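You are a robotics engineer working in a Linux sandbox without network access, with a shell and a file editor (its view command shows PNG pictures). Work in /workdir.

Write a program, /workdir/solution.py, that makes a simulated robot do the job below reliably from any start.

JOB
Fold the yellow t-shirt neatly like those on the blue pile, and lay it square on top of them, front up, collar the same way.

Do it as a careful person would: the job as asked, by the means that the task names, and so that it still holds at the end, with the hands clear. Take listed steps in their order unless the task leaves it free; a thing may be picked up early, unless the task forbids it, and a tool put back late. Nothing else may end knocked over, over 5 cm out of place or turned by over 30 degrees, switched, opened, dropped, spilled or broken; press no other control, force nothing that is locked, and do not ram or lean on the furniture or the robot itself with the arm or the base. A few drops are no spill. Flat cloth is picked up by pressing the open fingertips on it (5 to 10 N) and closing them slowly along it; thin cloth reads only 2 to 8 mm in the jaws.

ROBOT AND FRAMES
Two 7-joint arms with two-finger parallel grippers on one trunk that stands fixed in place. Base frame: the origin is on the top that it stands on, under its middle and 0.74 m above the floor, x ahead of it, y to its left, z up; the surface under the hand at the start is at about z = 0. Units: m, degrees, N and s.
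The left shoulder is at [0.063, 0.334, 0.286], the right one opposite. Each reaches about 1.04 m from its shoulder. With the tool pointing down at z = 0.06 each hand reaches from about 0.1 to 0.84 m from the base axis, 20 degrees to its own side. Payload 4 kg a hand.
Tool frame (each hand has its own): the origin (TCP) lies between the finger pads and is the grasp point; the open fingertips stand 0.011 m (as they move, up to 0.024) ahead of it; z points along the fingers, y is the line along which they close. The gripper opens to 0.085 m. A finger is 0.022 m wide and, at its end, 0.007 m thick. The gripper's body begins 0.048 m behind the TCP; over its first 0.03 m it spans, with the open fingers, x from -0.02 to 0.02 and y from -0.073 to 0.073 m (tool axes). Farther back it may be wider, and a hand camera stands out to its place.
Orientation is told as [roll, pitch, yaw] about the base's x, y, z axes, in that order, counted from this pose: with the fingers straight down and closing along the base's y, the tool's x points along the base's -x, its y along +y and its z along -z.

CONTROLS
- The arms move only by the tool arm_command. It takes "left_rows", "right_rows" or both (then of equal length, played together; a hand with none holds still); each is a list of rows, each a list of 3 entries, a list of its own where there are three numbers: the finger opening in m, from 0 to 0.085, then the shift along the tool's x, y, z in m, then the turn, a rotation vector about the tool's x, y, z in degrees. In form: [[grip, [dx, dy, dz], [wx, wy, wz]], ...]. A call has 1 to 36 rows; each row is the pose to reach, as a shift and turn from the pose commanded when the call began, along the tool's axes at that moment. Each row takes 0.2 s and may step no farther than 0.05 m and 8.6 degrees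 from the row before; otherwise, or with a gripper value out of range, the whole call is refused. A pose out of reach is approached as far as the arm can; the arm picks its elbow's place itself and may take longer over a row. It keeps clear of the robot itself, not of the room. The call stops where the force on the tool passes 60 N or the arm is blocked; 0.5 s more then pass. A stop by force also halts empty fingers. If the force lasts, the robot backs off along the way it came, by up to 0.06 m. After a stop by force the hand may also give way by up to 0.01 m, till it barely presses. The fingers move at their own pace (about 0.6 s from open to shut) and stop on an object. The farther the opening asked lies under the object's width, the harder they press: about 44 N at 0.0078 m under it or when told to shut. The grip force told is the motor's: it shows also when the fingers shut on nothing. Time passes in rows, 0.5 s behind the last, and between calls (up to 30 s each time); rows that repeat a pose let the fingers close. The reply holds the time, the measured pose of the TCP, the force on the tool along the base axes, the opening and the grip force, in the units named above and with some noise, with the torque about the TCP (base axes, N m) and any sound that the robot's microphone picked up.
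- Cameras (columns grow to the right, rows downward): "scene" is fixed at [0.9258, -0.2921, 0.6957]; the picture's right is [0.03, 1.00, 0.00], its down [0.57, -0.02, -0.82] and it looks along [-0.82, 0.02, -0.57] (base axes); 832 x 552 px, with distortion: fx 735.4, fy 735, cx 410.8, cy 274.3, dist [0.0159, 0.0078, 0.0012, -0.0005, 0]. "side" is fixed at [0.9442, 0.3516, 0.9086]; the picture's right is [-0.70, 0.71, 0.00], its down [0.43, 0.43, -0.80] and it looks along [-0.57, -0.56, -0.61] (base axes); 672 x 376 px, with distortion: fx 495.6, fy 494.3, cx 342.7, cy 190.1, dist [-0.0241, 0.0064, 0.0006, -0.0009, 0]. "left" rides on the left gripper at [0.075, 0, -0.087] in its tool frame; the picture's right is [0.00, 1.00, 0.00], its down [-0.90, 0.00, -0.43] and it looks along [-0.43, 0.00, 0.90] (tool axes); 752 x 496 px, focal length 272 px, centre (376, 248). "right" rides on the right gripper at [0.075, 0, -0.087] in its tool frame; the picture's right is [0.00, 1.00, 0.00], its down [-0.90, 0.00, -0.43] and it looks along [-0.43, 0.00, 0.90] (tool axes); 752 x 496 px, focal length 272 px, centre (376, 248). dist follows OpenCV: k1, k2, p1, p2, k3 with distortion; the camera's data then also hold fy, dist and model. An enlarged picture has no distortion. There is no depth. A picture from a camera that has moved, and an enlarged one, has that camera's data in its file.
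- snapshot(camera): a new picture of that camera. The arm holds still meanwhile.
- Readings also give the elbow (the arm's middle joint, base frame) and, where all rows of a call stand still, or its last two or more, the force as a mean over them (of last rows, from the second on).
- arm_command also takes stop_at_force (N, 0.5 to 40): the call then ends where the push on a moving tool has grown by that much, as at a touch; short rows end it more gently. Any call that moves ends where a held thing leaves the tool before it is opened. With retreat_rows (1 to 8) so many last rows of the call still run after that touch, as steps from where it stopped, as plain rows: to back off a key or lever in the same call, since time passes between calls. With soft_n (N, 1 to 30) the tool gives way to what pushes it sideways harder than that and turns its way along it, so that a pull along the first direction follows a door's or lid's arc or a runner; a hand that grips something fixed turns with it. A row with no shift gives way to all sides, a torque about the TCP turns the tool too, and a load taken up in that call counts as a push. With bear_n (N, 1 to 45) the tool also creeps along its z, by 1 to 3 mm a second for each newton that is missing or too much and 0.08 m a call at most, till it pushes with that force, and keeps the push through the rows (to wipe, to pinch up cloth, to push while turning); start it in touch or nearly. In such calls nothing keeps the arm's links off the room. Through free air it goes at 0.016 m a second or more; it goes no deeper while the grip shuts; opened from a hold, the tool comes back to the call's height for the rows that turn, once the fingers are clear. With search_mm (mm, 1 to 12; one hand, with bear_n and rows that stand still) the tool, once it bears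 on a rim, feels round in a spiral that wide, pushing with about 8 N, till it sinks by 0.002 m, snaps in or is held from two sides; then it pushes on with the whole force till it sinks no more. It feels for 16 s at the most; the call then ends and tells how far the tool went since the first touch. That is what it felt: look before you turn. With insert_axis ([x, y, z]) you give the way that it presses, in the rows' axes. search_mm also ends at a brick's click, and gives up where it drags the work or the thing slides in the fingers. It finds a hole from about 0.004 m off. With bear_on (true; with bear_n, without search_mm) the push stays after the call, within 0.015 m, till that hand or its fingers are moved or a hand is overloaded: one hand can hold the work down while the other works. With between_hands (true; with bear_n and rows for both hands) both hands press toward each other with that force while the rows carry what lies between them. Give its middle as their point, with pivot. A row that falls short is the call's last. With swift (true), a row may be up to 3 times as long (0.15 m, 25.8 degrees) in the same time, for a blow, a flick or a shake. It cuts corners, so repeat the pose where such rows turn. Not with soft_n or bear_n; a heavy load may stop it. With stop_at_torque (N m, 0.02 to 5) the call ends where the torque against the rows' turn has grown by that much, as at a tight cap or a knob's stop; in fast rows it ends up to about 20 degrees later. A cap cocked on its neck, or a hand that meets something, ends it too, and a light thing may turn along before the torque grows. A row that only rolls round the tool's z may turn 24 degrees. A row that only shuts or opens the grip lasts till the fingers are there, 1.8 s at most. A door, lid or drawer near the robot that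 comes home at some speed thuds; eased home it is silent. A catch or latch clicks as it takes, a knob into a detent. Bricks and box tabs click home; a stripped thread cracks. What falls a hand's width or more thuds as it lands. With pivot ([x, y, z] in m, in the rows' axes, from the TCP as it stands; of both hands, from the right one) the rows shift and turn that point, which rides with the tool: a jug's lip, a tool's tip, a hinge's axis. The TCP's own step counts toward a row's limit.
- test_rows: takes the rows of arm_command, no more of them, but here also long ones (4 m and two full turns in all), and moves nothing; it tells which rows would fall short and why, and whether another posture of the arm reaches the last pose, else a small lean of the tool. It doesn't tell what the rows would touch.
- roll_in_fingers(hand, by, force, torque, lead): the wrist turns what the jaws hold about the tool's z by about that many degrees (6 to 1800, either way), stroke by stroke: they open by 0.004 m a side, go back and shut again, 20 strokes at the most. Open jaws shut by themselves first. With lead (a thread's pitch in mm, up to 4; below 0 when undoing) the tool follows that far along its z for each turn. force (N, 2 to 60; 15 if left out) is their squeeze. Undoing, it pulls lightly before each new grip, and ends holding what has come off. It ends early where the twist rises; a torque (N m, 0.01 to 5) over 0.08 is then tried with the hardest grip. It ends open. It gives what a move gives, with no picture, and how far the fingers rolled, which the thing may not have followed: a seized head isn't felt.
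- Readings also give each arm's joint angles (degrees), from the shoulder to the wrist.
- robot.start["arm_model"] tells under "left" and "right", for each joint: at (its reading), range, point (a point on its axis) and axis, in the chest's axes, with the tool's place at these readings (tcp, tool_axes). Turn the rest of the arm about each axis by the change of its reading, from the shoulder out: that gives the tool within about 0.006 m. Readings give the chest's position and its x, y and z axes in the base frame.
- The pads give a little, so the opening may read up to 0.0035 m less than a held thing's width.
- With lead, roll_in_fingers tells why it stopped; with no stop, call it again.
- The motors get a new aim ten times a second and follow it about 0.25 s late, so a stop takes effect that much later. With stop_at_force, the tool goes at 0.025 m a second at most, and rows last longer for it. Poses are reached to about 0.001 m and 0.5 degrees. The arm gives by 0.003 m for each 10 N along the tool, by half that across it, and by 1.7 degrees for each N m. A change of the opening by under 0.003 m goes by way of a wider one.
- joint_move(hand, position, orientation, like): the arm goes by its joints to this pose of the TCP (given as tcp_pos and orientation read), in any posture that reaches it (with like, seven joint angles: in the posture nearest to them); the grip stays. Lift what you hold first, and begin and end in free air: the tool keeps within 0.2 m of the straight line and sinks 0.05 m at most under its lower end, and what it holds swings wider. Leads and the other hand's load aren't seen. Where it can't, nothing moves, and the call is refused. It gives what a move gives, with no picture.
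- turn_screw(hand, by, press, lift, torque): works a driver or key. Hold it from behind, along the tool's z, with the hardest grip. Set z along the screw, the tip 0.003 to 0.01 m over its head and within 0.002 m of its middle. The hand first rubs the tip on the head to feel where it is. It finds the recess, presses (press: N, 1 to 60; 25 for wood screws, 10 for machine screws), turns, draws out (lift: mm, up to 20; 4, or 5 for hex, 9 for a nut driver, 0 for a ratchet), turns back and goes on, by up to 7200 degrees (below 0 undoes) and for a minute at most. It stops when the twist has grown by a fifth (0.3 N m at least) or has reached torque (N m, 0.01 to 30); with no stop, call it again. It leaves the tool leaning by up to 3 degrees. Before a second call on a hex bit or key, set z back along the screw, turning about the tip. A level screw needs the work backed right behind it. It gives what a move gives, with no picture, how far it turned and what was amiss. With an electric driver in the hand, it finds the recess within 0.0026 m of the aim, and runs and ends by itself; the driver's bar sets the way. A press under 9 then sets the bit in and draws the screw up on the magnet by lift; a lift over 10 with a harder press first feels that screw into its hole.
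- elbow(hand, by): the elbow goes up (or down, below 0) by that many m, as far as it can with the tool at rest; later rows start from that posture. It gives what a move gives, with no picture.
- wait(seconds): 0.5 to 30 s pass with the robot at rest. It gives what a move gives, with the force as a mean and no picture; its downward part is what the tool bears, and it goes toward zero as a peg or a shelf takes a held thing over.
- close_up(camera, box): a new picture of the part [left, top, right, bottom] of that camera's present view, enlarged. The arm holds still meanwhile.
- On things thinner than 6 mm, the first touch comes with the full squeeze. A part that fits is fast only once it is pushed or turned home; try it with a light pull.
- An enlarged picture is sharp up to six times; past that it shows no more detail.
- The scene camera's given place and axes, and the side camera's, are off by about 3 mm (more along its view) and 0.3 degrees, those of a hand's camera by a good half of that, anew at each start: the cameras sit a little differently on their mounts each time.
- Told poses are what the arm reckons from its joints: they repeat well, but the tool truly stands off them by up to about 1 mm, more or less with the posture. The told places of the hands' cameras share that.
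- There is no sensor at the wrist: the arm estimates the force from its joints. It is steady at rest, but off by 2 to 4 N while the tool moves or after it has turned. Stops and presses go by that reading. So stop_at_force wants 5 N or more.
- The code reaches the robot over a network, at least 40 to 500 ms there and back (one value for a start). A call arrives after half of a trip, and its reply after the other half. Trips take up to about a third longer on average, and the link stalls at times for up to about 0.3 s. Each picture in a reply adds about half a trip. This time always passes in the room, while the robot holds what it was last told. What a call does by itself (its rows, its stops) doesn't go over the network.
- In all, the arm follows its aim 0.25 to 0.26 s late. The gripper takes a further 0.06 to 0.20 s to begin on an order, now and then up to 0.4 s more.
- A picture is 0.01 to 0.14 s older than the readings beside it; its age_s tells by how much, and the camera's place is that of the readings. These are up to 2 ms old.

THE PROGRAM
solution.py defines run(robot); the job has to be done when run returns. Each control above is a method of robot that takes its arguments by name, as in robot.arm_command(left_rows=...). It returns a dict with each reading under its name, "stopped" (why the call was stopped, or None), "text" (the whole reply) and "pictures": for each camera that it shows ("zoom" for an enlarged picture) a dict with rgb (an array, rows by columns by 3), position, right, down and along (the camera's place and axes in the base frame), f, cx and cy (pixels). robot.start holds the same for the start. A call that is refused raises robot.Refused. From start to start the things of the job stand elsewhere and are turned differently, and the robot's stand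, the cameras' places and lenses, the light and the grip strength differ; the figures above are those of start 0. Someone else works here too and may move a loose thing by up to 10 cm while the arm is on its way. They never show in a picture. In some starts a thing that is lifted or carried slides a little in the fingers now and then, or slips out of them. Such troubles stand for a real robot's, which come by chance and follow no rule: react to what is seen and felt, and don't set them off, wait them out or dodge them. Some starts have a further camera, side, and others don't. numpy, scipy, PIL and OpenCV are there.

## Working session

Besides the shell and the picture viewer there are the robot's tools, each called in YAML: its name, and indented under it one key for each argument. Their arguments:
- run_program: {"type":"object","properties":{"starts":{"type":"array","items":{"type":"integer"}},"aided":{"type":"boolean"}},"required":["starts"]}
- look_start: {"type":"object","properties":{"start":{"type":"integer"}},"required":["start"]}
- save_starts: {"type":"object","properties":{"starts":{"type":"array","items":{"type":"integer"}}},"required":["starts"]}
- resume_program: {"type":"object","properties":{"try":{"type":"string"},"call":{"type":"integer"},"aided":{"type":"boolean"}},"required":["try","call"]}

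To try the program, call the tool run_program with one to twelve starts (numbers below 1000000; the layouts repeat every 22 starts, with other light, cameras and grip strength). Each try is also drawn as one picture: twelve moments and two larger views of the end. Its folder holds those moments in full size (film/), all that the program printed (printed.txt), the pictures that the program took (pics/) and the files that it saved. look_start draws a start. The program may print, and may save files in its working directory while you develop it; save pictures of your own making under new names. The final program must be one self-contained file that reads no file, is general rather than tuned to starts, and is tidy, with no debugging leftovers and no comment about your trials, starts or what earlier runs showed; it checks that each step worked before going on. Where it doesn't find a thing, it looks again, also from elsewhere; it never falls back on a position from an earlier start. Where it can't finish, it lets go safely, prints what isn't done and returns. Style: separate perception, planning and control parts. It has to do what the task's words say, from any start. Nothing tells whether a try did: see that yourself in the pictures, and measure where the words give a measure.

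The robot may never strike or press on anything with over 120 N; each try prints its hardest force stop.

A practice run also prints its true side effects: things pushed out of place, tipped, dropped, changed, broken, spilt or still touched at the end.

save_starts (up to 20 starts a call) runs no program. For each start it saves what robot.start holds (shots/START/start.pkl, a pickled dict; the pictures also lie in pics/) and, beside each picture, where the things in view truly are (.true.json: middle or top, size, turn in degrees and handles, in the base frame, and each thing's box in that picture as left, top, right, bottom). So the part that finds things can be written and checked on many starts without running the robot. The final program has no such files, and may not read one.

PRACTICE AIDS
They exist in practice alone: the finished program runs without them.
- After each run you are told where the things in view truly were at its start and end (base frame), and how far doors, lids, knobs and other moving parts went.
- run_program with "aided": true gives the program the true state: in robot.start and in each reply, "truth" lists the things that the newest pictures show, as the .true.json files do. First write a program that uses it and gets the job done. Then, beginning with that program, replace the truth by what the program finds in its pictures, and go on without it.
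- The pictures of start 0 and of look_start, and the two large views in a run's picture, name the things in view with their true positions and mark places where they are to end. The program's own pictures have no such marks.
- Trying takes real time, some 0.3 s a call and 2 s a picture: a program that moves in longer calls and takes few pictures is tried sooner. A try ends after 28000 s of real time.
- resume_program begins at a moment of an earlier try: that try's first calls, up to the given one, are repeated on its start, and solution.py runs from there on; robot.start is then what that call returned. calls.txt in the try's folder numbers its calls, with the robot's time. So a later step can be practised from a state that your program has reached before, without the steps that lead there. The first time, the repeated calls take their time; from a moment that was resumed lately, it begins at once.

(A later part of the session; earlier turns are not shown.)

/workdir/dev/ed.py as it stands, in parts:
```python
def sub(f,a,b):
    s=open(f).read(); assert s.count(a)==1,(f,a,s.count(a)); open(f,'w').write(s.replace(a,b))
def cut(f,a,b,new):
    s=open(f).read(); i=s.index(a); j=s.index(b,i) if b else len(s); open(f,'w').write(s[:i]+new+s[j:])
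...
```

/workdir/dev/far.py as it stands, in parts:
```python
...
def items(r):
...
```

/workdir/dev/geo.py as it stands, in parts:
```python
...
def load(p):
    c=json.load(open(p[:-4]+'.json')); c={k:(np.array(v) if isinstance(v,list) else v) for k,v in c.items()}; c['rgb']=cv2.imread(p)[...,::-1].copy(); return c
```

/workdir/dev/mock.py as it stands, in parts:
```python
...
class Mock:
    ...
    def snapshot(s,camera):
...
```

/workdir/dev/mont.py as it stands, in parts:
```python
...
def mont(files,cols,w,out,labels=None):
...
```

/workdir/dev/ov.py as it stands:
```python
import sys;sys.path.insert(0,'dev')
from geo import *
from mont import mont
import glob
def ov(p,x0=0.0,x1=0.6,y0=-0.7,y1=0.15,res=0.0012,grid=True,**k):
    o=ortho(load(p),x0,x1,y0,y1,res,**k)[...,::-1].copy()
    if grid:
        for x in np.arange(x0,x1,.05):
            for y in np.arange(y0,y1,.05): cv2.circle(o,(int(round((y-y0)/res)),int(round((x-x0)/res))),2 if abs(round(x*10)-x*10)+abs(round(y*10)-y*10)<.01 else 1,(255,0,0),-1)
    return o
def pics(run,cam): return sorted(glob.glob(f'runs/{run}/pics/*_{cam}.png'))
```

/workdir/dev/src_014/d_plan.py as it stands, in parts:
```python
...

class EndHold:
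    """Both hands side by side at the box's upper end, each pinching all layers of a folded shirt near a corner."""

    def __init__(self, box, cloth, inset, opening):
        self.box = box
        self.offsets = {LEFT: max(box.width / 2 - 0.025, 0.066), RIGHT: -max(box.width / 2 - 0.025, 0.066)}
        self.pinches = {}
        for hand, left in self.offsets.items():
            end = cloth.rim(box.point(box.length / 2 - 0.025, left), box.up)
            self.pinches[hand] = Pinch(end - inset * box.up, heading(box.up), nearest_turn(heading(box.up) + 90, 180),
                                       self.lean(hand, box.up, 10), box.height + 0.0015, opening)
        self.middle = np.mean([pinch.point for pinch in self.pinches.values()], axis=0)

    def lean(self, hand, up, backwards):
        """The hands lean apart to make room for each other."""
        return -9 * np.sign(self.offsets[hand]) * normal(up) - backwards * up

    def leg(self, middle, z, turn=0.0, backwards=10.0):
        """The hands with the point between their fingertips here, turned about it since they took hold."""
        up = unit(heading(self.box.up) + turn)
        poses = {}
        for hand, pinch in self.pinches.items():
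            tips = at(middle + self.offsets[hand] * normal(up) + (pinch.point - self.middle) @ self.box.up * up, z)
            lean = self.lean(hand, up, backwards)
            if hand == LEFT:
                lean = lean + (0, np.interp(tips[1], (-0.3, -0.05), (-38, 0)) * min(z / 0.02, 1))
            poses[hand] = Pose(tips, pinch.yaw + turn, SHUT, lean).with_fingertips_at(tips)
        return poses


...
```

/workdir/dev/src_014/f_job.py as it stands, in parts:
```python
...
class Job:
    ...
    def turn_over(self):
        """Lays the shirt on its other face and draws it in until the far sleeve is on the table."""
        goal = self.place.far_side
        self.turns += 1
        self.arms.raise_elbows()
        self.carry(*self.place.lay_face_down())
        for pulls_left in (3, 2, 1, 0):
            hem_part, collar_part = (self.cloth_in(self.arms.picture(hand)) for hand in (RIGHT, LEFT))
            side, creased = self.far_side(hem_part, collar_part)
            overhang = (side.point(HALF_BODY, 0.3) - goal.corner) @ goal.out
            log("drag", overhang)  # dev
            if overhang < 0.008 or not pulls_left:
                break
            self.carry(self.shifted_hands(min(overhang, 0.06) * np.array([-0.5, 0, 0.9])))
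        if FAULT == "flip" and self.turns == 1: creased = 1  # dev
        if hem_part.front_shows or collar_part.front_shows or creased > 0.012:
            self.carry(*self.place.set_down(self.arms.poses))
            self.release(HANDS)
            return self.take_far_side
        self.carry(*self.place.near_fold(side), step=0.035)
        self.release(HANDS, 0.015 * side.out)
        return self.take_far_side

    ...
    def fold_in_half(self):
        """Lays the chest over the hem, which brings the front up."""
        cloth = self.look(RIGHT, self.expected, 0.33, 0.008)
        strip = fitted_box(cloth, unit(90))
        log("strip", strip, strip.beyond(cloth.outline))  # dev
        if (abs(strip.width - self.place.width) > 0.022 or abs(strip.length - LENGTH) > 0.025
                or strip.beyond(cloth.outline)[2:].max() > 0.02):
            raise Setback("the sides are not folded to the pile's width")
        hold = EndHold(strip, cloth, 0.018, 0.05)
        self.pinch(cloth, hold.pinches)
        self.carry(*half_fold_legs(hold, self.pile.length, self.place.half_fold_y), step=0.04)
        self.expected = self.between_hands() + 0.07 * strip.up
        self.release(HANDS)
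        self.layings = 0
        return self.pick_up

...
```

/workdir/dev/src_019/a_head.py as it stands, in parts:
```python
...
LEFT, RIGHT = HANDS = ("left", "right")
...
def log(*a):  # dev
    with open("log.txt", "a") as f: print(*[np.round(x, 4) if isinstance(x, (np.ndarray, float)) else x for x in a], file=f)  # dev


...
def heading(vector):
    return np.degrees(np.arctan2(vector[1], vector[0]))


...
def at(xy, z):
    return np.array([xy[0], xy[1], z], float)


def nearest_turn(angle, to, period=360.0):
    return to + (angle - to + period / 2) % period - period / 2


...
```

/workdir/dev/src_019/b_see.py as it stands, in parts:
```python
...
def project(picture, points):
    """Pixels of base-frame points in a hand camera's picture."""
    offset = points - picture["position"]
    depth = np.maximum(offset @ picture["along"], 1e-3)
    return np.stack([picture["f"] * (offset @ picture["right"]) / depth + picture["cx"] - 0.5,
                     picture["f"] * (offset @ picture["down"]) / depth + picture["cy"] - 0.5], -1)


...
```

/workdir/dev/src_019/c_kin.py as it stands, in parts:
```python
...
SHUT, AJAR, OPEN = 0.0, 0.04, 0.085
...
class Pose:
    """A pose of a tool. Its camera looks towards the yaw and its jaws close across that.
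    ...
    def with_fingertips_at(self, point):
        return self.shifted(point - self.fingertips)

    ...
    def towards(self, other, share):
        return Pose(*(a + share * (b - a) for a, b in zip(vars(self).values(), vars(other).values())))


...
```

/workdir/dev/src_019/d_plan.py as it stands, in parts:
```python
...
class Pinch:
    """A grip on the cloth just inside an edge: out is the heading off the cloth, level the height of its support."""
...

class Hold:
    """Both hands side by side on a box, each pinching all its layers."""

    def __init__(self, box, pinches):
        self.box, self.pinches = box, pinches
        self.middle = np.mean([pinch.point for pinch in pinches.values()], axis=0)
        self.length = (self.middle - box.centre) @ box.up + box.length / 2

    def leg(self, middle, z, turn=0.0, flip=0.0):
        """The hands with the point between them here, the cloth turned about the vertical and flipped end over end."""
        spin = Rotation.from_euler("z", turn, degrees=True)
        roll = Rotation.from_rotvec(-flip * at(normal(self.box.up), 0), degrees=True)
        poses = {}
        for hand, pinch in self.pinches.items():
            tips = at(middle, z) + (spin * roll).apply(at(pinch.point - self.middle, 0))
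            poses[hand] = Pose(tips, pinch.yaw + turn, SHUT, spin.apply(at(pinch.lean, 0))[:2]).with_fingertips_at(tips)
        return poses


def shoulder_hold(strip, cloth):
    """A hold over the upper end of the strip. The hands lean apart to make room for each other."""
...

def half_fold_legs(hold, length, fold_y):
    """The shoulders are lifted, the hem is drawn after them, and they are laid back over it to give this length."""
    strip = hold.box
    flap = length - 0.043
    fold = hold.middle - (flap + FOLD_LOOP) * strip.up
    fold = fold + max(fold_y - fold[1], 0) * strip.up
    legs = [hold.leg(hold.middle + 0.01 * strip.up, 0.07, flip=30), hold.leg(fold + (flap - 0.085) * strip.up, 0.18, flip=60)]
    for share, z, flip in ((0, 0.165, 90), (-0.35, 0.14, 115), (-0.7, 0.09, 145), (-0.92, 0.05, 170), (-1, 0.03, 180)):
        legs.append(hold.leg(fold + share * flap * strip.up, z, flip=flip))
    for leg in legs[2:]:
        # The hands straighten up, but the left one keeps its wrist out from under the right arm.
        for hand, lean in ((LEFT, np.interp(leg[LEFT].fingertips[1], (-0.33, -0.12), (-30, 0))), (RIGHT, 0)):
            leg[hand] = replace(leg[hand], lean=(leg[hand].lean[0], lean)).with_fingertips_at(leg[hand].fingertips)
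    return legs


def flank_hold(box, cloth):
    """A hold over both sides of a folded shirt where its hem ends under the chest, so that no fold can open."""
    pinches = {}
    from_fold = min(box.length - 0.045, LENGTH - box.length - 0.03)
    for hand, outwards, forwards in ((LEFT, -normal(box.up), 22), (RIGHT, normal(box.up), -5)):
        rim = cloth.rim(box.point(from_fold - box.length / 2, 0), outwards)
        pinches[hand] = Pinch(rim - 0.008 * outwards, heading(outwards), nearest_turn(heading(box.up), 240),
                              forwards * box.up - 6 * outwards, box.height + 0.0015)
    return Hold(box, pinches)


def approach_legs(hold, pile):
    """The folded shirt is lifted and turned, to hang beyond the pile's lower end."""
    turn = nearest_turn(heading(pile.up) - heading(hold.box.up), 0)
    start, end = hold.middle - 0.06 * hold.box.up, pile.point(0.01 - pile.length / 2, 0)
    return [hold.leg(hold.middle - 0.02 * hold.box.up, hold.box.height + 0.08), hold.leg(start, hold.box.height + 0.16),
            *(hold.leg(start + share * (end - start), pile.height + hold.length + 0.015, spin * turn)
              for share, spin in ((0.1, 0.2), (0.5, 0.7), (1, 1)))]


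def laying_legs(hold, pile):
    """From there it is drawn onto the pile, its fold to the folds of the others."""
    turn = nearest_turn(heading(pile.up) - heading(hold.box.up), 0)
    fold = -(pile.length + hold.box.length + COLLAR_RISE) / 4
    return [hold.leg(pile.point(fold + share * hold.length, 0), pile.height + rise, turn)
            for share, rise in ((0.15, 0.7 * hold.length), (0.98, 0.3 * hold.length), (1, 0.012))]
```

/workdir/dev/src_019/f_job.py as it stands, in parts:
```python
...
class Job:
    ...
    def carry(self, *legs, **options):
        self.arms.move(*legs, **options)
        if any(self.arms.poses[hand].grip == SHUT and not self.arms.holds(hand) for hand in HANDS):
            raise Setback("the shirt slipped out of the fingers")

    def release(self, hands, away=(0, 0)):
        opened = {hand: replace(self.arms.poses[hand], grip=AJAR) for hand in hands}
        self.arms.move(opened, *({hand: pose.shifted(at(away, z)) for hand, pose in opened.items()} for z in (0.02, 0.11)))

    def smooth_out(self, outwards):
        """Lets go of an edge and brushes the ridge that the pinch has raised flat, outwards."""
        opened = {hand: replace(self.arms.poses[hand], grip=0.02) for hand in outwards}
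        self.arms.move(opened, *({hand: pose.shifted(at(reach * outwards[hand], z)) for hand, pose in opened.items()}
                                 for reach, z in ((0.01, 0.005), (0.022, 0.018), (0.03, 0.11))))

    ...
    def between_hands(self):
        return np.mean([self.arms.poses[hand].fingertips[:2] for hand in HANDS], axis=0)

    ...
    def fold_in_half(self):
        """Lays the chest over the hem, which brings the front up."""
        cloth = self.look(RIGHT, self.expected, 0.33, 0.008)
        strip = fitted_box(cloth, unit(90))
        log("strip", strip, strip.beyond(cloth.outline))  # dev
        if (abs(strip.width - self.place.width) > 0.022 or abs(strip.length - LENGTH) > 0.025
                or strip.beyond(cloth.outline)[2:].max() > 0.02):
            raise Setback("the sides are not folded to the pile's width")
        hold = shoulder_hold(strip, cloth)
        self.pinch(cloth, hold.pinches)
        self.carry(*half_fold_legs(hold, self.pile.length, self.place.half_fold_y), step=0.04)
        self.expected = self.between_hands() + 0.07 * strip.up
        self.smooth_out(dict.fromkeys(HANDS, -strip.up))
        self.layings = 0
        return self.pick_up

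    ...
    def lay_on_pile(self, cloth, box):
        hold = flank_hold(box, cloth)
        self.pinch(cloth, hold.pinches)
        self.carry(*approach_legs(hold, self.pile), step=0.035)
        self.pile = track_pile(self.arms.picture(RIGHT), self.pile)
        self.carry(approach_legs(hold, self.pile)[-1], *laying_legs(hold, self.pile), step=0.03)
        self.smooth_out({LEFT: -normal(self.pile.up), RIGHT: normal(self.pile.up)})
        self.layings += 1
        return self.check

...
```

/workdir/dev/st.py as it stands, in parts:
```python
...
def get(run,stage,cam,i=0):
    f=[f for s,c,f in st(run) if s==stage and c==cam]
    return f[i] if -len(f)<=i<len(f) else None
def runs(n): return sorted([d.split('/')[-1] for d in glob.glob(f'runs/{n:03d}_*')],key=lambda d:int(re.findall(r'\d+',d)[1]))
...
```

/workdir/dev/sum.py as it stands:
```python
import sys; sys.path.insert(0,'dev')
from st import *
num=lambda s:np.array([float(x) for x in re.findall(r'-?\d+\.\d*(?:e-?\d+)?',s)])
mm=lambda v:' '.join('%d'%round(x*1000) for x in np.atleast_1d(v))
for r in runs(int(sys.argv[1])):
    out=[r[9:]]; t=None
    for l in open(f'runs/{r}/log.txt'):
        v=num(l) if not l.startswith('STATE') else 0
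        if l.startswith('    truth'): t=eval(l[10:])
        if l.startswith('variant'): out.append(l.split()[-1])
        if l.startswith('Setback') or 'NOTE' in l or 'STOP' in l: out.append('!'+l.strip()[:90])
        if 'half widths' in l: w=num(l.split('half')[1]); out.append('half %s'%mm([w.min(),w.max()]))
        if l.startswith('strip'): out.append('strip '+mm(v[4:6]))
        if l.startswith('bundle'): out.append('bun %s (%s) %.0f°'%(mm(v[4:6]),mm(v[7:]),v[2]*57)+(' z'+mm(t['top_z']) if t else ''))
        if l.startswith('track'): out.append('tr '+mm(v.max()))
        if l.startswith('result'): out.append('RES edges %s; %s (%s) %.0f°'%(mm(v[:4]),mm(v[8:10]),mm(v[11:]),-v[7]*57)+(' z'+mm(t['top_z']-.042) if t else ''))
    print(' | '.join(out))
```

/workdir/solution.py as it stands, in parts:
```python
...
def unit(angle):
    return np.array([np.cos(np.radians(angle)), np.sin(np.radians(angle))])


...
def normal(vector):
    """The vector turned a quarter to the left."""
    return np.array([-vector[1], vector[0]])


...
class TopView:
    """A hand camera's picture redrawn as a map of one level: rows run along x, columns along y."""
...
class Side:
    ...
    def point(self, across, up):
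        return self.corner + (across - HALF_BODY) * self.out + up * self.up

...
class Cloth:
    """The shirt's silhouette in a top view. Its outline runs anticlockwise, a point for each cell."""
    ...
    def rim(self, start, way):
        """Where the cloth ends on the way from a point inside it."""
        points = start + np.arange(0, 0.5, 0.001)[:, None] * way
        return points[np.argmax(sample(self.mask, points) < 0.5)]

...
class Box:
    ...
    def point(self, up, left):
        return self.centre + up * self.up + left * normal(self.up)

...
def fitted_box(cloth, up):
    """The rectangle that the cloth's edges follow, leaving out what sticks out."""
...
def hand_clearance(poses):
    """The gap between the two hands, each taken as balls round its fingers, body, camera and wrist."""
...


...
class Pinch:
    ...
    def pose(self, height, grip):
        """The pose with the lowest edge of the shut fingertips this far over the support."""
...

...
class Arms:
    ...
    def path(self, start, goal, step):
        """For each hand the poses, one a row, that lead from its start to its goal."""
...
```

View /workdir/dev/m.png

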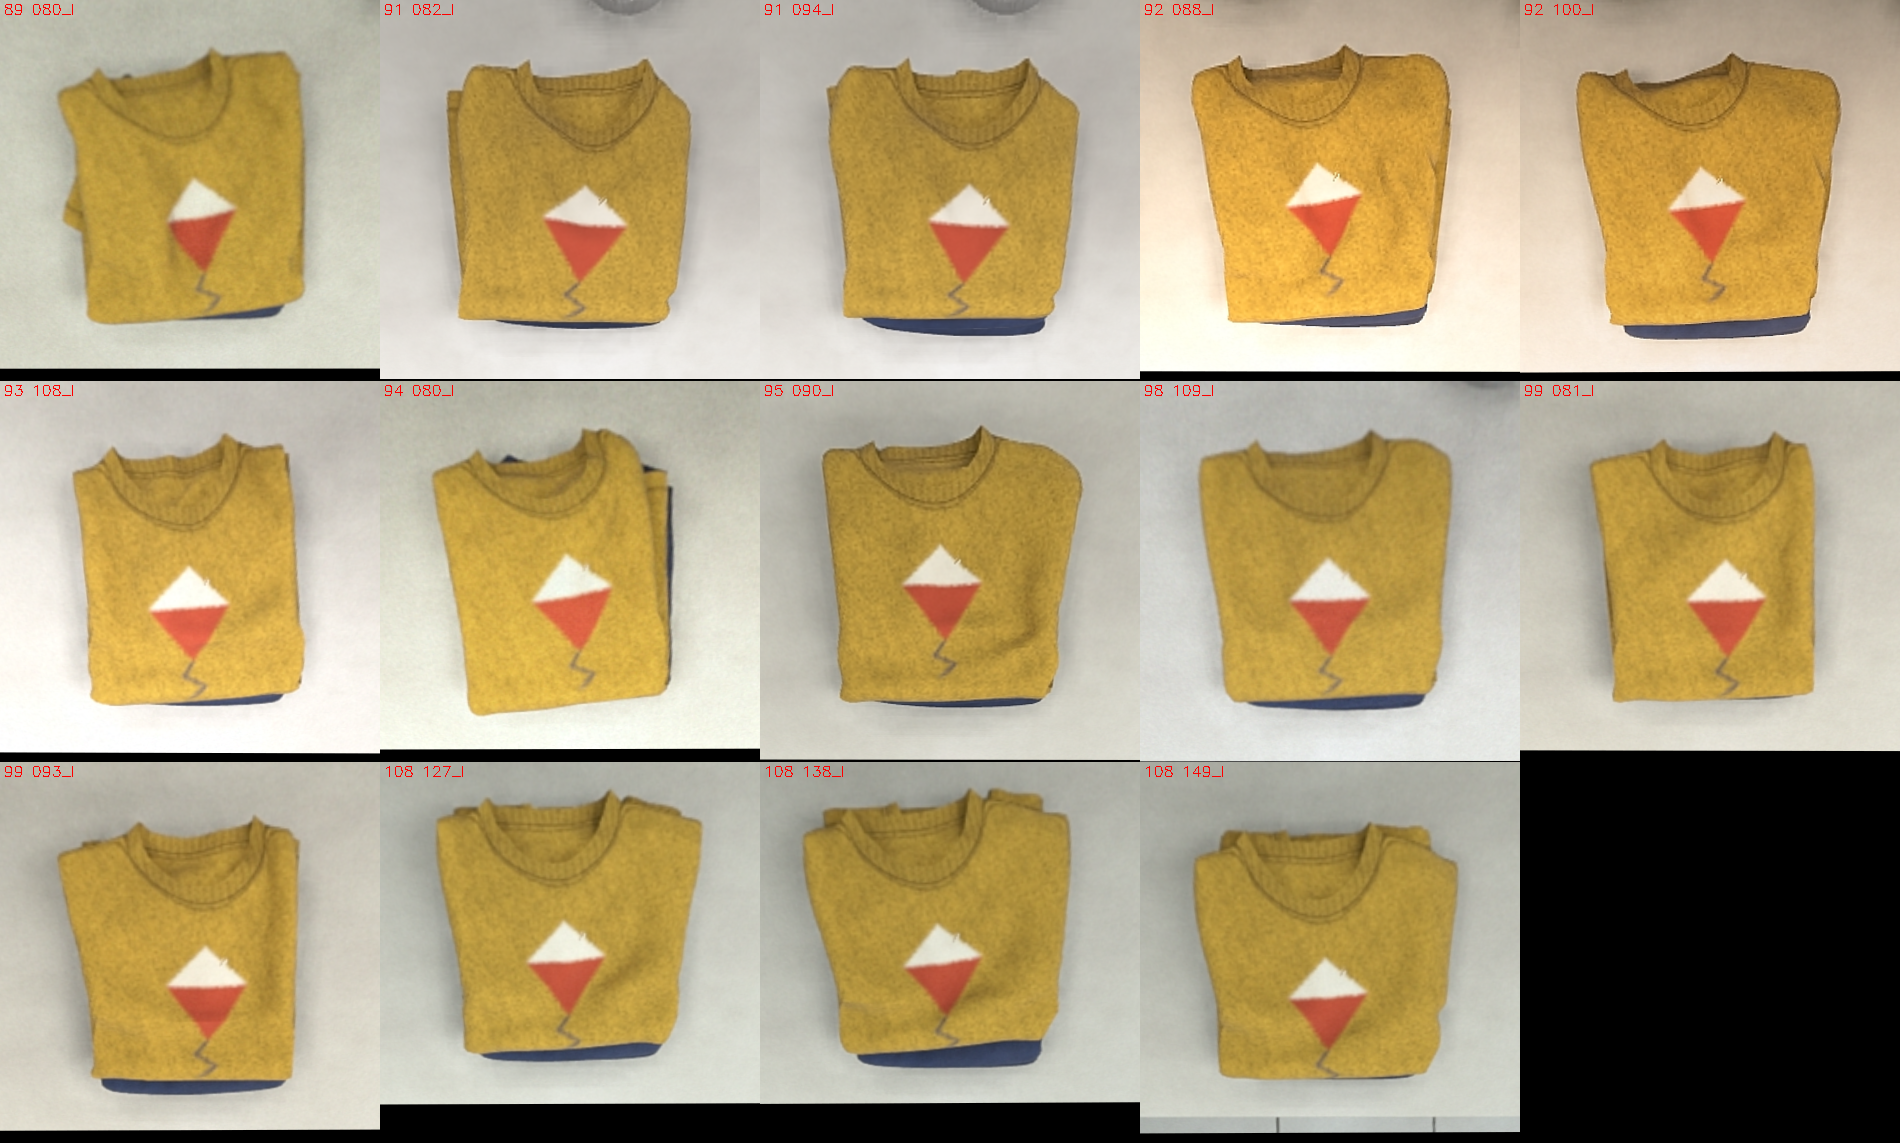

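```bash
cd /workdir && cat dev/st.py dev/strip.py dev/bun.py dev/ed.py build.py; ls dev runs | tail -80 | tr '\n' ' '
```

```text
"""stage pictures: st(run) -> list of (stage, cam, file)"""
import sys,re,glob,json; sys.path.insert(0,'/workdir/dev'); sys.path.insert(0,'/workdir')
from ov import *
def st(run):
    calls=[l.split() for l in open(f'runs/{run}/calls.txt')]
    times=[float(c[1]) for c in calls if c[3]=='snapshot']
    files=[f for f in sorted(glob.glob(f'runs/{run}/pics/*.png')) if '/000_' not in f]
    L=open(f'runs/{run}/log.txt').read()
    m=re.findall(r'PIC (\w+)',L)
    if not m:
        marks=[(float(t),s) for s,t in re.findall(r'\[(\w+)[^\]]*\] t=([\d.]+)',L)]
        m=[[s for t0,s in marks if t0<=t][-1] for t in times]
    return [(s,f.split('_')[-1][:-4],f) for s,f in zip(m,files)]
def get(run,stage,cam,i=0):
    f=[f for s,c,f in st(run) if s==stage and c==cam]
    return f[i] if -len(f)<=i<len(f) else None
def runs(n): return sorted([d.split('/')[-1] for d in glob.glob(f'runs/{n:03d}_*')],key=lambda d:int(re.findall(r'\d+',d)[1]))
def show(n,items,box,cols,w,out='dev/m.png',only=None):
    ims=[];lab=[]
    for r in runs(n):
        if only and int(re.findall(r'\d+',r)[1]) not in only: continue
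        for it in items:
            f=get(r,*it)
            if f: ims.append(ov(f,*box,res=(box[3]-box[2])/w) if box and it[1] in('left','right') else cv2.imread(f)); lab.append(r[9:]+' '+f.split('/')[-1][:5])
    mont(ims,cols,w,out,lab)
import sys; sys.path.insert(0,'dev')
from st import *
import solution as S
S.log=lambda *a: None
A=[]
for r in runs(int(sys.argv[1])):
    f=get(r,'fold_in_half','right',0)
    if not f: continue
    c=S.Cloth(S.TopView(load(f),0.008),.52); b=S.fitted_box(c,S.unit(90)); l=S.normal(b.up)
    up,left=(c.outline-b.centre)@b.up,(c.outline-b.centre)@l
    cp=[left[np.argmax(np.where(s*left>0.02,up,-1))] for s in(1,-1)]
    ups=np.array([.02,.1,.2,.27,.33,.385])-b.length/2
    W=[[np.linalg.norm(c.rim(b.point(u,0),s*l)-b.point(u,0)) for u in ups] for s in(1,-1)]
    L=open(f'runs/{r}/log.txt').read()
    a=[float(x) for x in re.findall(r'^(?:side|   true).*? up=array\(\[ *(\S+?) *,',L,re.M)[-2:]]
    v=np.r_[W[0],W[1],cp,-b.up[0],a[0]-a[1]]*1000; A.append(v); print(r[9:].ljust(4),'near',v[:6].astype(int),'far',v[6:12].astype(int),'collar',v[12:14].astype(int),'tilt',v[14:].astype(int))
print(np.round(np.mean(A,0)))
import sys; sys.path.insert(0,'dev')
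from st import *
ims=[];lab=[]
for r in runs(int(sys.argv[1])):
    L=open(f'runs/{r}/log.txt').read()
    m=re.search(r'^bundle Box\(centre=array\((\[.*?\])\).*\n(pinch.*)?',L,re.M)
    if not m: continue
    c=eval(m[1]); f=get(r,'pick_up','right',0); res=.3/320
    im=ov(f,c[0]-.13,c[0]+.13,c[1]-.15,c[1]+.15,res=res,grid=False,z=.012)
    for p in re.findall(r'point=array\((\[.*?\])\)',m[2] or ''):
        p=eval(p); cv2.circle(im,(int((p[1]-c[1]+.15)/res),int((p[0]-c[0]+.13)/res)),3,(255,0,0),-1)
    ims.append(im); lab.append(r[9:])
    if len(sys.argv)>2:
        f=get(r,'pick_up','right',2); ims.append(cv2.imread(f)[:496,:572] if f else im*0); lab.append('')
mont(ims,6,320,'dev/m.png',lab)
def sub(f,a,b):
    s=open(f).read(); assert s.count(a)==1,(f,a,s.count(a)); open(f,'w').write(s.replace(a,b))
def cut(f,a,b,new):
    s=open(f).read(); i=s.index(a); j=s.index(b,i) if b else len(s); open(f,'w').write(s[:i]+new+s[j:])
A,B,C,D,E,F=['/workdir/src/'+n for n in 'a_head.py b_see.py c_kin.py d_plan.py e_arms.py f_job.py'.split()]
import sys,glob,re,pickle
s=''.join(open(f).read() for f in sorted(glob.glob('/workdir/src/*.py')))
if 'final' in sys.argv: s=''.join(l for l in s.splitlines(True) if not l.rstrip().endswith('# dev'))
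if 'resume' in sys.argv:
    run,step=sys.argv[2:4]; step,_,k=step.partition(':')
    L=open(f'/workdir/runs/{run}/log.txt').read()
    st=eval(re.findall(rf'===== {step}\nSTATE (.*)',L)[int(k or -1)])
    n=int(re.findall(r'start(\d+)',run)[0])
    p=pickle.load(open(f'/workdir/shots/{n if n<40 else n%22}/start.pkl','rb'))
    st['start']={k:p[k] for k in('arm_model','chest position')}
    if len(sys.argv)>4: st['variant']=eval(sys.argv[4])
    s=s.replace('RESUME = None',f'RESUME = {st!r}')
    print([l.strip()[:50] for l in open(f'/workdir/runs/{run}/calls.txt') if abs(float(l.split()[1])-st['clock'])<3.5],st['clock'])
import os
if os.environ.get('EXP'): s+=open('/workdir/dev/'+os.environ['EXP']+'.py').read()
open('/workdir/solution.py','w').write(s); compile(s,'s','exec'); print(len(s.splitlines()),'lines')
008_start38 008_start39 008_start42 008_start43 010_start44 010_start45 010_start46 010_start47 010_start48 010_start49 010_start50 010_start51 010_start60 010_start61 010_start62 010_start64 011_start47 011_start52 011_start53 011_start54 011_start55 011_start56 011_start57 011_start58 011_start59 011_start60 011_start63 011_start64 012_start66 012_start67 012_start69 012_start70 012_start72 012_start73 012_start75 012_start77 012_start82 012_start83 012_start84 012_start86 013_start66 013_start67 013_start68 013_start69 013_start70 013_start71 013_start72 013_start73 013_start77 013_start82 013_start83 013_start86 014_start104 014_start105 014_start108 014_start88 014_start89 014_start91 014_start92 014_start93 014_start94 014_start95 014_start98 014_start99 015_start95 016_start95 017_start95 018_start95 019_start113 019_start114 019_start116 019_start118 019_start119 019_start121 019_start122 019_start124 019_start126 019_start127 019_start130 019_start131 
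```

```bash
cd /workdir && cat > dev/flare.py <<'E'
import sys; sys.path.insert(0,'dev')
from st import *
import solution as S
S.log=lambda *a: None
def prof(f,level,up,near):
    c=S.Cloth(S.TopView(load(f),level),.52); b=S.fitted_box(c,S.unit(up)); l=S.normal(b.up)*near
    u,left=(c.outline-b.centre)@b.up,(c.outline-b.centre)@l
    # collar points: sharpest high points
    bends=c.bends(0.008)
    cp=[np.argmax(np.where((s*left>0.015)&(s*left<0.078),u+bends*0.00008,-1)) for s in(1,-1)]
    mid=left[cp].mean(); top=u[cp].mean()
    W=[[np.linalg.norm(c.rim(b.point(top-d,0),s*l)-b.point(top-d,0))-s*mid for s in(1,-1)] for d in (.04,.11,.19)]
    return np.r_[np.ravel(W),left[cp[0]]-left[cp[1]]]*1000
if __name__=='__main__':
  A=[]
  for n in sys.argv[1:]:
    for r in runs(int(n)):
        fs=[get(r,'fold_in_half','right',0),get(r,'pick_up','right',0),get(r,'check','left',0)]
        if not all(fs): continue
        try: v=[prof(fs[0],.008,90,1),prof(fs[1],.016,-90,-1),prof(fs[2],.056,180,-1)]
        except Exception as e: print(r,e); continue
        A.append(np.concatenate(v)); print(r.ljust(13),' | '.join(' '.join('%3d'%x for x in p) for p in v))
  A=np.array(A)
  for name,v in (('median',np.median(A,0)),('std',A.std(0))): print(name.ljust(13),' | '.join(' '.join('%3d'%x for x in p) for p in v.reshape(3,-1)))
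E
python3 dev/flare.py 12 13 14; python3 dev/flare.py 19
```

```text
014_start89    83  85  84  86  87  89  99 | 101  74 103  87  40  69 101 | 120  78 118  78 113  67  94
014_start91    85  92  76  97  78  96 107 |  74 110  79 113  77 111  98 |  87 115  85 111  73 106 101
014_start92    94  78  88  80  91  81 106 |  90  71  92  87 100  77  90 | 132  82 125  71 112  62  91
014_start93    90  76  91  77  90  80 103 |  87  78  90  79  94  81  88 |  98  80  98  79  98  79  94
014_start94    78  82  73  87  81  85 102 |  82  76  84  80  89  83  92 | 110  83 102  76  96  72  93
014_start95    89  79  90  78  91  81 100 |  88  76  95  76  94  79  92 | 130  84 120  76 114  70  95
014_start98    87  90  84  90  82  89 100 |  89  85  85  89  86  90  92 | 116  94 108  87  99  79  96
014_start99    71  91  70  94  68  96  98 |  66 102  65 105  69 105  92 |  76 107  72 102  68  98  99
014_start108   87  79  90  80  90  82 104 |  89  78  93  85  96  84  92 | 127  93 113  83 102  74 102
median         87  82  84  86  87  85 102 |  88  78  90  87  89  83  92 | 116  84 108  79  99  74  95
std             6   5   7   6   7   5   2 |   9  12  10  11  17  12   3 |  18  11  16  12  15  13   3
019_start113   77  91  82  92  84  92 102 |  68 110  65 113  72 111 108 |  80 102  82 102  82  99  97
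019_start114   90  80  92  80  95  81 104 |  97  75 101  78 103  79  62 | 112  94 113 124 118  90  31
019_start118   94  79  90  84  91  85 103 |  85 111  85 109  81 105  90 |   2  -2 106  93   2  -2 148
019_start121   92  84  88  86  92  86 102 |  93  83  98  84 103  88  94 |  97  86 101  89 104  92  96
019_start122   85  81  87  85  92  86 101 |  79  98  78 126  81 105 118 |  14 -14  99  91  14 -14 125
019_start124   87  89  87  91  86  90  99 |  94  93  90  97  85  95 145 |  85 128  87 139  77 123  95
019_start126   98  86  98  76  99  79 106 | 107  75 106  70 110  74  74 |  88 108  84 118  78  90  90
019_start127  101  71  96  74  99  73 104 |  95  75  94  84  98  78  94 | 103  75 107  77 103  77  99
019_start130   93  79  97  83  99  83 101 | 107  75 107  73 112  72  95 | 125  77 123  74 117  70  92
019_start131   93  91  89  95  94  94 104 | 108  76 112  86 119  77 103 | 117  89 116  96 119  80  93
median         93  82  90  84  93  85 103 |  94  79  96  85 100  83  95 |  92  87 103  94  93  85  95
std             6   6   4   6   4   5   1 |  12  14  13  17  14  13  21 |  39  44  13  19  39  41  28
```

```bash
cd /workdir && cat dev/exp.py | head -50; cat > /tmp/e1.py <<'E'
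import sys; sys.path.insert(0,'/workdir/dev')
from ed import *
cut(D,'class Hold:','def half_fold_legs','''class EndHold:
    """Both hands side by side over the box's upper end, each pinching all layers near a corner."""

    def __init__(self, box, cloth, inset, opening):
        self.box, self.pinches = box, {}
        for hand, outwards in ((LEFT, normal(box.up)), (RIGHT, -normal(box.up))):
            end = cloth.rim(box.point(box.length / 2 - 0.04, 0) + max(box.width / 2 - 0.02, 0.066) * outwards, box.up)
            apart = -9 * outwards - 10 * box.up
            self.pinches[hand] = Pinch(end - inset * box.up, heading(box.up), nearest_turn(heading(box.up) + 90, 180),
                                       apart, box.height, opening)
        self.middle = np.mean([pinch.point for pinch in self.pinches.values()], axis=0)

    def leg(self, middle, z, turn=0.0, flip=0.0):
        """The hands with the point between them here, the cloth turned about the vertical and flipped end over end."""
        spin = Rotation.from_euler("z", turn, degrees=True)
        roll = Rotation.from_rotvec(-flip * at(normal(self.box.up), 0), degrees=True)
        poses = {}
        for hand, pinch in self.pinches.items():
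            tips = at(middle, z) + (spin * roll).apply(at(pinch.point - self.middle, 0))
            poses[hand] = Pose(tips, pinch.yaw + turn, SHUT, spin.apply(at(pinch.lean, 0))[:2]).with_fingertips_at(tips)
        return poses


''')
cut(D,'def flank_hold',None,'''def approach_legs(hold, pile):
    """The folded shirt is lifted by its fold and turned, to hang behind the pile's collar end."""
    turn = nearest_turn(heading(-pile.up) - heading(hold.box.up), 0)
    behind = pile.point(pile.length / 2 + 0.03, 0)
    return [hold.leg(hold.middle, hold.box.height + 0.1),
            *(hold.leg(hold.middle + share * (behind - hold.middle), pile.height + hold.box.length + 0.013, spin * turn)
              for share, spin in ((0.05, 0.25), (0.3, 0.6), (0.6, 0.9), (1, 1)))]


def laying_legs(hold, pile):
    """From there it is drawn onto the pile."""
    turn = nearest_turn(heading(-pile.up) - heading(hold.box.up), 0)
    return [hold.leg(pile.point(pile.length / 2 + 0.03, 0), pile.height + hold.box.length - 0.047, turn),
            hold.leg(pile.point(0.017 - (pile.length + hold.box.length) / 4, 0), pile.height + 0.012, turn)]
''')
sub(F,'hold = shoulder_hold(strip, cloth)','hold = EndHold(strip, cloth, 0.018, 0.05)')
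sub(F,'hold = flank_hold(box, cloth)','hold = EndHold(replace(box, up=-box.up, height=box.height + 0.0015), cloth, 0.008, AJAR)')
sub(F,'self.smooth_out({LEFT: -normal(self.pile.up), RIGHT: normal(self.pile.up)})','self.release(HANDS)')
E
python3 /tmp/e1.py && cat > dev/exp.py <<'E'

def shot(self, name, p, r=0.2):
    for cam, pos, right, down, along, f, cx, cy in (("scene", [0.9258, -0.2921, 0.6957], [0.03, 1, 0], [0.57, -0.02, -0.82], [-0.82, 0.02, -0.57], 735, 411, 274),):
        if not hasattr(self, "cam"): self.cam = self.arms.robot.snapshot(camera="scene")["pictures"]["scene"]
        c = project(self.cam, np.array(p)); d = self.cam["f"] * r / norm(np.array(p) - self.cam["position"])
        h, w = self.cam["rgb"].shape[:2]
        box = [int(max(c[0] - d, 0)), int(max(c[1] - d, 0)), int(min(c[0] + d, w)), int(min(c[1] + d, h))]
        try:
            im = self.arms.robot.close_up(camera="scene", box=box)["pictures"]["zoom"]["rgb"]
            cv2.imwrite(f"x_{name}.png", np.asarray(im)[..., ::-1])
        except Exception as e: log("shot", e)
def lay_on_pile(self, cloth, box):
    hold = EndHold(replace(box, up=-box.up, height=box.height + 0.0015), cloth, 0.008, AJAR)
    shot(self, "00", at(box.centre, 0.02))
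    self.pinch(cloth, hold.pinches)
    legs = approach_legs(hold, self.pile) + laying_legs(hold, self.pile)
    half = {h: legs[-2][h].towards(legs[-1][h], 0.4) for h in HANDS}
    for i, part in enumerate((legs[:1], legs[1:2], legs[2:4], legs[4:5], legs[5:6], [half], legs[6:])):
        self.carry(*part, step=0.035)
        shot(self, f"{i + 1:02d}", at(self.between_hands(), 0.12))
    self.release(HANDS)
    self.layings = 5
    return self.check
Job.lay_on_pile = lay_on_pile
E
EXP=exp python3 build.py resume 014_start95 pick_up
```

```text
class SideHold:
    def __init__(self, box, cloth, back=0.03, inset=0.012, opening=0.04):
        self.box, self.back = box, back
        self.pinches = {}
        for hand, sign, lean in ((LEFT, -1, 22), (RIGHT, 1, -5)):
            out = sign * normal(box.up)
            rim = cloth.rim(box.point(box.length / 2 - back, 0), out)
            self.pinches[hand] = Pinch(rim - inset * out, heading(out), nearest_turn(heading(box.up), 240), lean * box.up,
                                       box.height + 0.0005, opening)
        self.middle = np.mean([pinch.point for pinch in self.pinches.values()], axis=0)

    def leg(self, middle, z, turn=0.0):
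        up = unit(heading(self.box.up) + turn)
        poses = {}
        for hand, pinch in self.pinches.items():
            tips = at(middle + (pinch.point - self.middle) @ normal(self.box.up) * normal(up), z)
            poses[hand] = Pose(tips, pinch.yaw + turn, SHUT, (pinch.lean @ self.box.up) * up).with_fingertips_at(tips)
        return poses


class CollarHold:
    def __init__(self, box, cloth, inset=0.02, opening=0.05):
        self.box, self.back = box, inset
        self.pinches = {}
        for hand, sign in ((LEFT, -1), (RIGHT, 1)):
            rim = cloth.rim(box.point(box.length / 2 - 0.03, sign * 0.066), box.up)
            self.pinches[hand] = Pinch(rim - inset * box.up, heading(box.up), nearest_turn(heading(box.up) + 90, 180, 180),
                                       -9 * sign * normal(box.up), box.height + 0.0005, opening)
        self.middle = np.mean([pinch.point for pinch in self.pinches.values()], axis=0)

    def leg(self, middle, z, turn=0.0):
        rot = lambda v: norm(v) * unit(heading(v) + turn)
        poses = {}
        for hand, pinch in self.pinches.items():
            tips = at(middle + rot(pinch.point - self.middle), z)
            poses[hand] = Pose(tips, pinch.yaw + turn, SHUT, rot(pinch.lean)).with_fingertips_at(tips)
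        return poses


def fold_in_half(self):
    mode = VARIANT[1]
    cloth = self.look(RIGHT, self.expected, 0.33, 0.008)
    strip = fitted_box(cloth, unit(90))
    log("strip", strip, strip.beyond(cloth.outline))
    hold = EndHold(strip, cloth, 0.018, 0.05)
    self.pinch(cloth, hold.pinches)
    pile = self.pile
    global FOLD_LOOP
['57 107.4 s arm_command', '58 109.3 s arm_command', '59 112.3 s arm_command', '60 112.3 s snapshot'] 109.3
1322 lines
```

resume_program:
  try: "014_start95"
  call: 58
  aided: true

```text
start 95: the program ran to its end; ended at 140 s after 27 calls; force stops 0; side effects: none; picture: runs/020_start95/film.png
truly, at the start (base frame, m): yellow t-shirt middle [0.324, -0.065, 0.035], its own corners (two of the hem, then the upper outer ends) [[0.368, -0.052, 0.003], [0.327, -0.052, 0.001], [0.267, 0.0, 0.001], [0.358, -0.163, 0.001]], the middle of its top edge [0.273, -0.087, 0.007], 21% lying open; folded blue t-shirt middle [0.339, 0.325, 0.031], turned 91.0 degrees; folded blue t-shirt middle [0.34, 0.334, 0.01], turned 89.0 degrees
truly, at the end (base frame, m): yellow t-shirt middle [0.35, 0.325, 0.053], its own corners (two of the hem, then the upper outer ends) [[0.274, 0.306, 0.051], [0.272, 0.359, 0.048], [0.263, 0.324, 0.05], [0.284, 0.263, 0.053]], the middle of its top edge [0.236, 0.299, 0.043], 30% lying open; folded blue t-shirt middle [0.343, 0.326, 0.031], turned 91.0 degrees; folded blue t-shirt middle [0.343, 0.334, 0.01], turned 89.0 degrees
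Done: the shirt lies folded on the pile.
```

```bash
cd /workdir; python3 dev/flare.py 20; python3 dev/sum.py 20; python3 - <<'E'
import sys; sys.path.insert(0,'dev')
from st import *
fs=sorted(glob.glob('runs/020_start95/x_*.png'))
ims=[cv2.resize(cv2.imread(f),(480,480)) for f in fs]
mont(ims,4,480,'dev/m.png',[f[-6:] for f in fs])
E
```

```text
95 | relay | bun 229 176 (10 1 3 2) 3° z37 | RES edges 1 -1 10 14; 219 193 (12 4 12 12) -1° z33
numpy/_core/fromnumeric.py:3860: RuntimeWarning: Mean of empty slice.
  return _methods._mean(a, axis=axis, dtype=dtype,
numpy/_core/_methods.py:144: RuntimeWarning: invalid value encountered in scalar divide
  ret = ret.dtype.type(ret / rcount)
numpy/_core/_methods.py:222: RuntimeWarning: Degrees of freedom <= 0 for slice
  ret = _var(a, axis=axis, dtype=dtype, out=out, ddof=ddof,
numpy/_core/_methods.py:180: RuntimeWarning: invalid value encountered in divide
  arrmean = um.true_divide(arrmean, div, out=arrmean,
numpy/_core/_methods.py:214: RuntimeWarning: invalid value encountered in scalar divide
  ret = ret.dtype.type(ret / rcount)
Traceback (most recent call last):
  File "/workdir/dev/flare.py", line 24, in <module>
    for name,v in (('median',np.median(A,0)),('std',A.std(0))): print(name.ljust(13),' | '.join(' '.join('%3d'%x for x in p) for p in v.reshape(3,-1)))
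                                                                                                                                      ~~~~~~~~~^^^^^^
ValueError: cannot reshape array of size 1 into shape (3,newaxis)
```

View /workdir/dev/m.png

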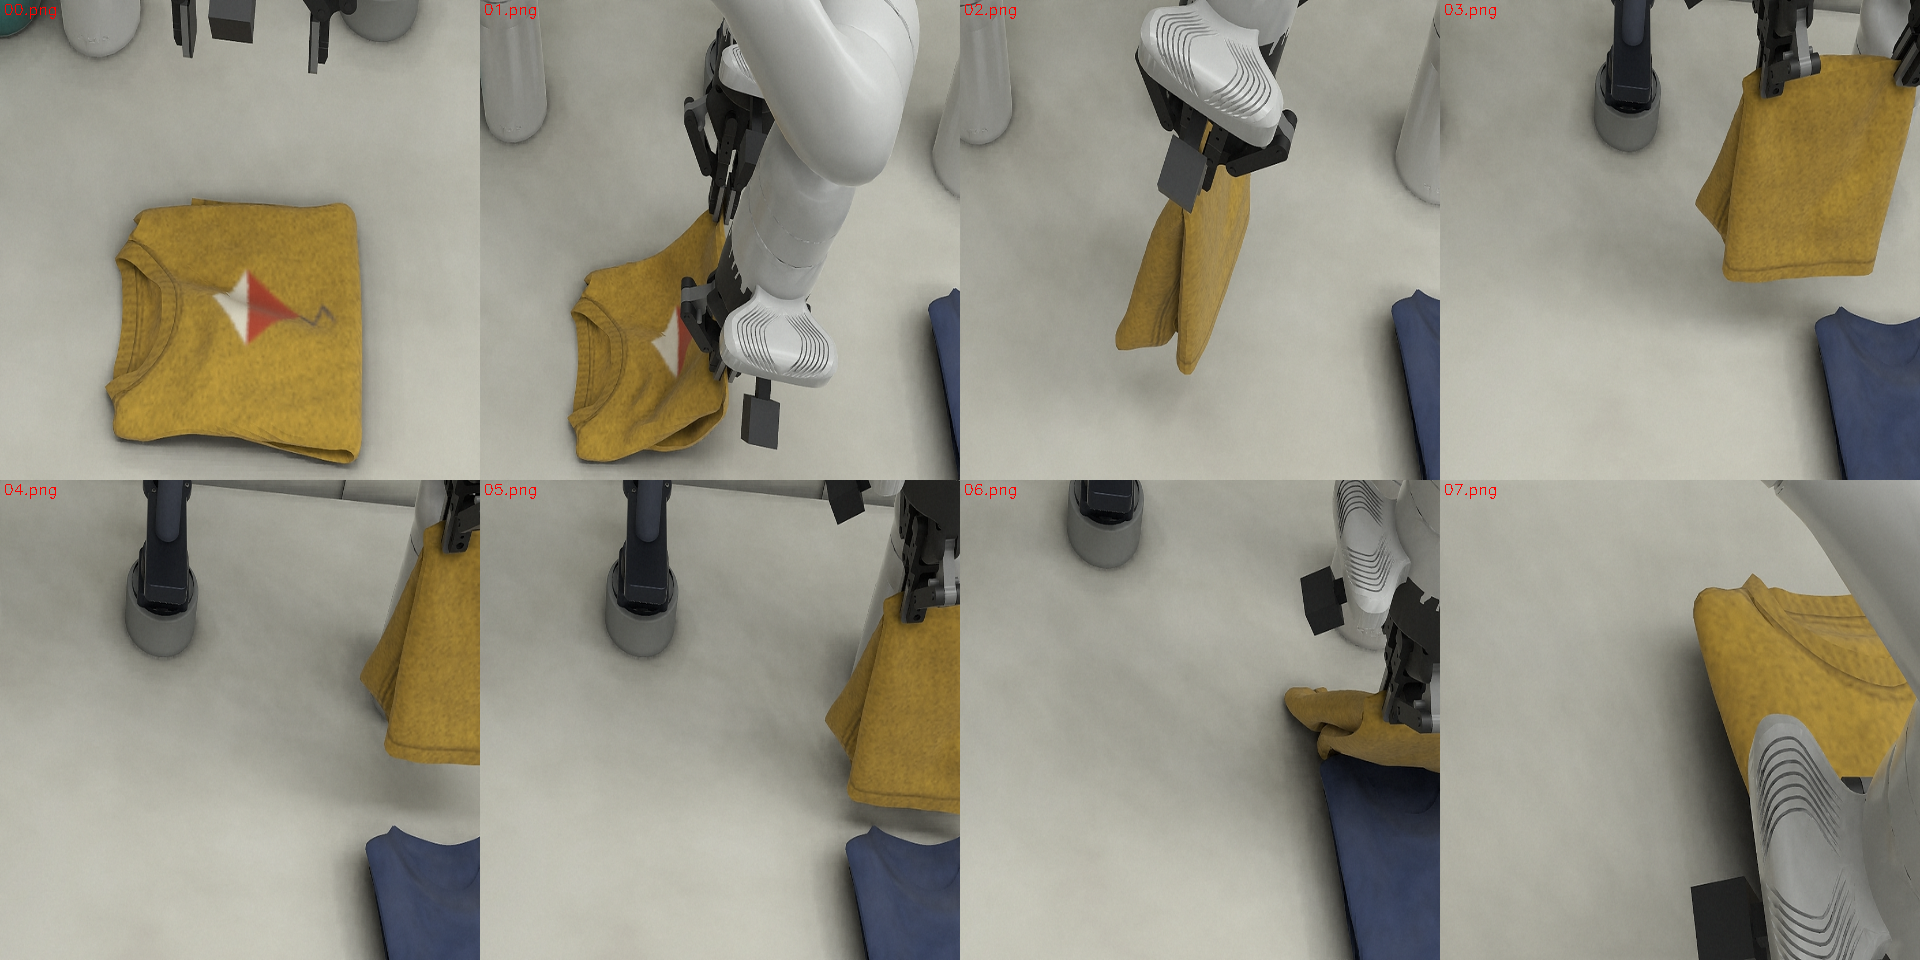

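```bash
cd /workdir && python3 - <<'E'
import solution as S, numpy as np
for half in (.066,.05,.045,.04,.035,.03):
    row=[]
    for lean in (9,14,18,20,22,25,28):
        P=[S.Pinch(np.array([.3-s*half,0]),90,180+(0),np.array([s*lean,-10.])).pose(0,0) for s in (1,-1)]
        Q=[S.Pinch(np.array([.3-s*half,0]),90,180 if s>0 else 0,np.array([s*lean,-10.])).pose(0,0) for s in (1,-1)]
        row.append('%d: %3d/%3d'%(lean,1000*S.hand_clearance(P),1000*S.hand_clearance(Q)))
    print(half,row)
E
grep -n -A2 "lay_on_pile" runs/020_start95/log.txt | cut -c1-190 | head -60
```

```text
0.066 ['9:  25/-32', '14:  45/-11', '18:  62/  5', '20:  71/ 14', '22:  79/ 23', '25:  92/ 37', '28: 104/ 50']
0.05 ['9:  -6/-35', '14:  14/-43', '18:  31/-26', '20:  39/-17', '22:  48/ -8', '25:  61/  5', '28:  72/ 18']
0.045 ['9: -16/-25', '14:   4/-46', '18:  21/-36', '20:  29/-27', '22:  38/-18', '25:  51/ -4', '28:  62/  8']
0.04 ['9: -26/-26', '14:  -5/-36', '18:  11/-46', '20:  20/-37', '22:  28/-28', '25:  41/-14', '28:  52/ -1']
0.035 ['9: -36/-36', '14: -15/-26', '18:   1/-43', '20:  10/-47', '22:  19/-38', '25:  31/-24', '28:  42/-11']
0.03 ['9: -45/-45', '14: -24/-24', '18:  -7/-33', '20:   0/-42', '22:   9/-48', '25:  22/-34', '28:  32/-21']
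18:[work/pick_up/lay_on_pile/pinch rows 8] t=117.5 wall=113
19-    l [ 0.247 -0.022  0.127] yaw 183 [10. -9.] F [5.8, -2.1, -0.6] gap 0.0408 0.0 q [ 55  21 -13 123  23  26 -90] err 0.0005
20-    r [ 0.387 -0.014  0.127] yaw 183 [ -8. -10.] F [-3.5, -2.6, -1.3] gap 0.0401 0.0 q [ 22  47 -41  84  28  74 -65] err 0.0003
--
25:[work/pick_up/lay_on_pile/pinch rows 9] t=120.0 wall=135
26-    l [ 0.248 -0.022  0.031] yaw 183 [10. -9.] F [5.9, -1.6, 8.6] gap 0.0055 42.8 q [  68   34    4  129   32    4 -100] err 0.0038
27-    r [ 0.388 -0.014  0.032] yaw 183 [ -8. -10.] F [-1.0, -2.2, 10.1] gap 0.0065 42.7 q [ 24  55 -37  88  34  63 -69] err 0.0052
--
29:[work/pick_up/lay_on_pile/carry rows 3] t=121.9 wall=156
30-    l [ 0.246 -0.02   0.124] yaw 183 [10. -9.] F [5.0, -3.1, -0.6] gap 0.0053 43.1 q [ 55  21 -13 124  23  25 -90] err 0.0006
31-    r [ 0.388 -0.013  0.124] yaw 183 [ -8. -10.] F [-3.3, -2.0, 0.3] gap 0.006 42.8 q [ 22  47 -41  84  28  74 -65] err 0.0010
--
33:[work/pick_up/lay_on_pile/carry rows 6] t=123.8 wall=175
34-    l [0.245 0.025 0.306] yaw 160 [  5. -12.] F [6.1, -3.1, -2.4] gap 0.0053 43.1 q [ 32  -1 -24 109  -3  59 -35] err 0.0005
35-    r [ 0.38  -0.023  0.306] yaw 160 [-12.  -6.] F [-2.8, -1.2, -0.4] gap 0.0055 43.0 q [ 20  34 -41  69  15  96 -77] err 0.0004
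--
37:[work/pick_up/lay_on_pile/carry rows 8] t=126.3 wall=201
38-    l [0.236 0.256 0.307] yaw 101 [ -8. -11.] F [4.0, -3.3, -0.9] gap 0.0048 42.8 q [ 49 -15  34 119  -4  79  64] err 0.0006
39-    r [0.264 0.116 0.306] yaw 101 [-12.   7.] F [-1.0, -3.5, -0.2] gap 0.0055 42.7 q [  40   28  -29   75    0   78 -145] err 0.0011
--
41:[work/pick_up/lay_on_pile/carry rows 5] t=128.2 wall=216
42-    l [0.2   0.394 0.306] yaw 92 [-10.  -9.] F [4.7, -3.4, -1.1] gap 0.0048 43.0 q [ 47 -26  51 119  10  88  86] err 0.0007
43-    r [0.205 0.251 0.305] yaw 92 [-10.   9.] F [-2.9, -1.7, -1.2] gap 0.0055 42.8 q [  59   40  -25   54    4   83 -166] err 0.0009
--
45:[work/pick_up/lay_on_pile/carry rows 2] t=129.3 wall=225
46-    l [0.2   0.394 0.246] yaw 92 [-10.  -9.] F [4.0, -2.4, 0.2] gap 0.0048 43.2 q [ 51 -23  60 128  12  75  90] err 0.0003
47-    r [0.205 0.25  0.246] yaw 92 [-10.   9.] F [-1.8, -1.2, 2.0] gap 0.0055 42.5 q [  58   41  -24   63    4   73 -165] err 0.0003
--
49:[work/pick_up/lay_on_pile/carry rows 4] t=131.6 wall=259
50-    l [0.297 0.397 0.179] yaw 92 [-10.  -9.] F [4.4, -3.2, -1.1] gap 0.0048 42.9 q [ 99 -27 105 124  20  62  82] err 0.0012
51-    r [0.302 0.254 0.178] yaw 92 [-10.   9.] F [-2.0, -1.4, 0.3] gap 0.0055 42.8 q [  51   50  -25   58    6   71 -156] err 0.0007
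--
53:[work/pick_up/lay_on_pile/carry rows 6] t=133.5 wall=289
54-    l [0.443 0.402 0.077] yaw 92 [-10.  -9.] F [3.8, -3.6, 3.0] gap 0.0053 43.1 q [129 -50 126 105  35  59  71] err 0.0014
55-    r [0.447 0.259 0.078] yaw 92 [-10.   9.] F [-3.7, -1.6, 4.0] gap 0.0055 43.1 q [  46   70  -22   32    7   79 -143] err 0.0015
--
57:[work/pick_up/lay_on_pile/release rows 4] t=136.2 wall=307
58-    l [0.442 0.402 0.187] yaw 92 [-10.  -9.] F [4.5, -2.5, -2.4] gap 0.0401 0.1 q [124 -40 118  98  26  73  75] err 0.0004
59-    r [0.447 0.259 0.185] yaw 92 [-9. 11.] F [-2.1, -2.5, 1.0] gap 0.0403 0.0 q [  46   63  -22   28    6   86 -144] err 0.0015
```

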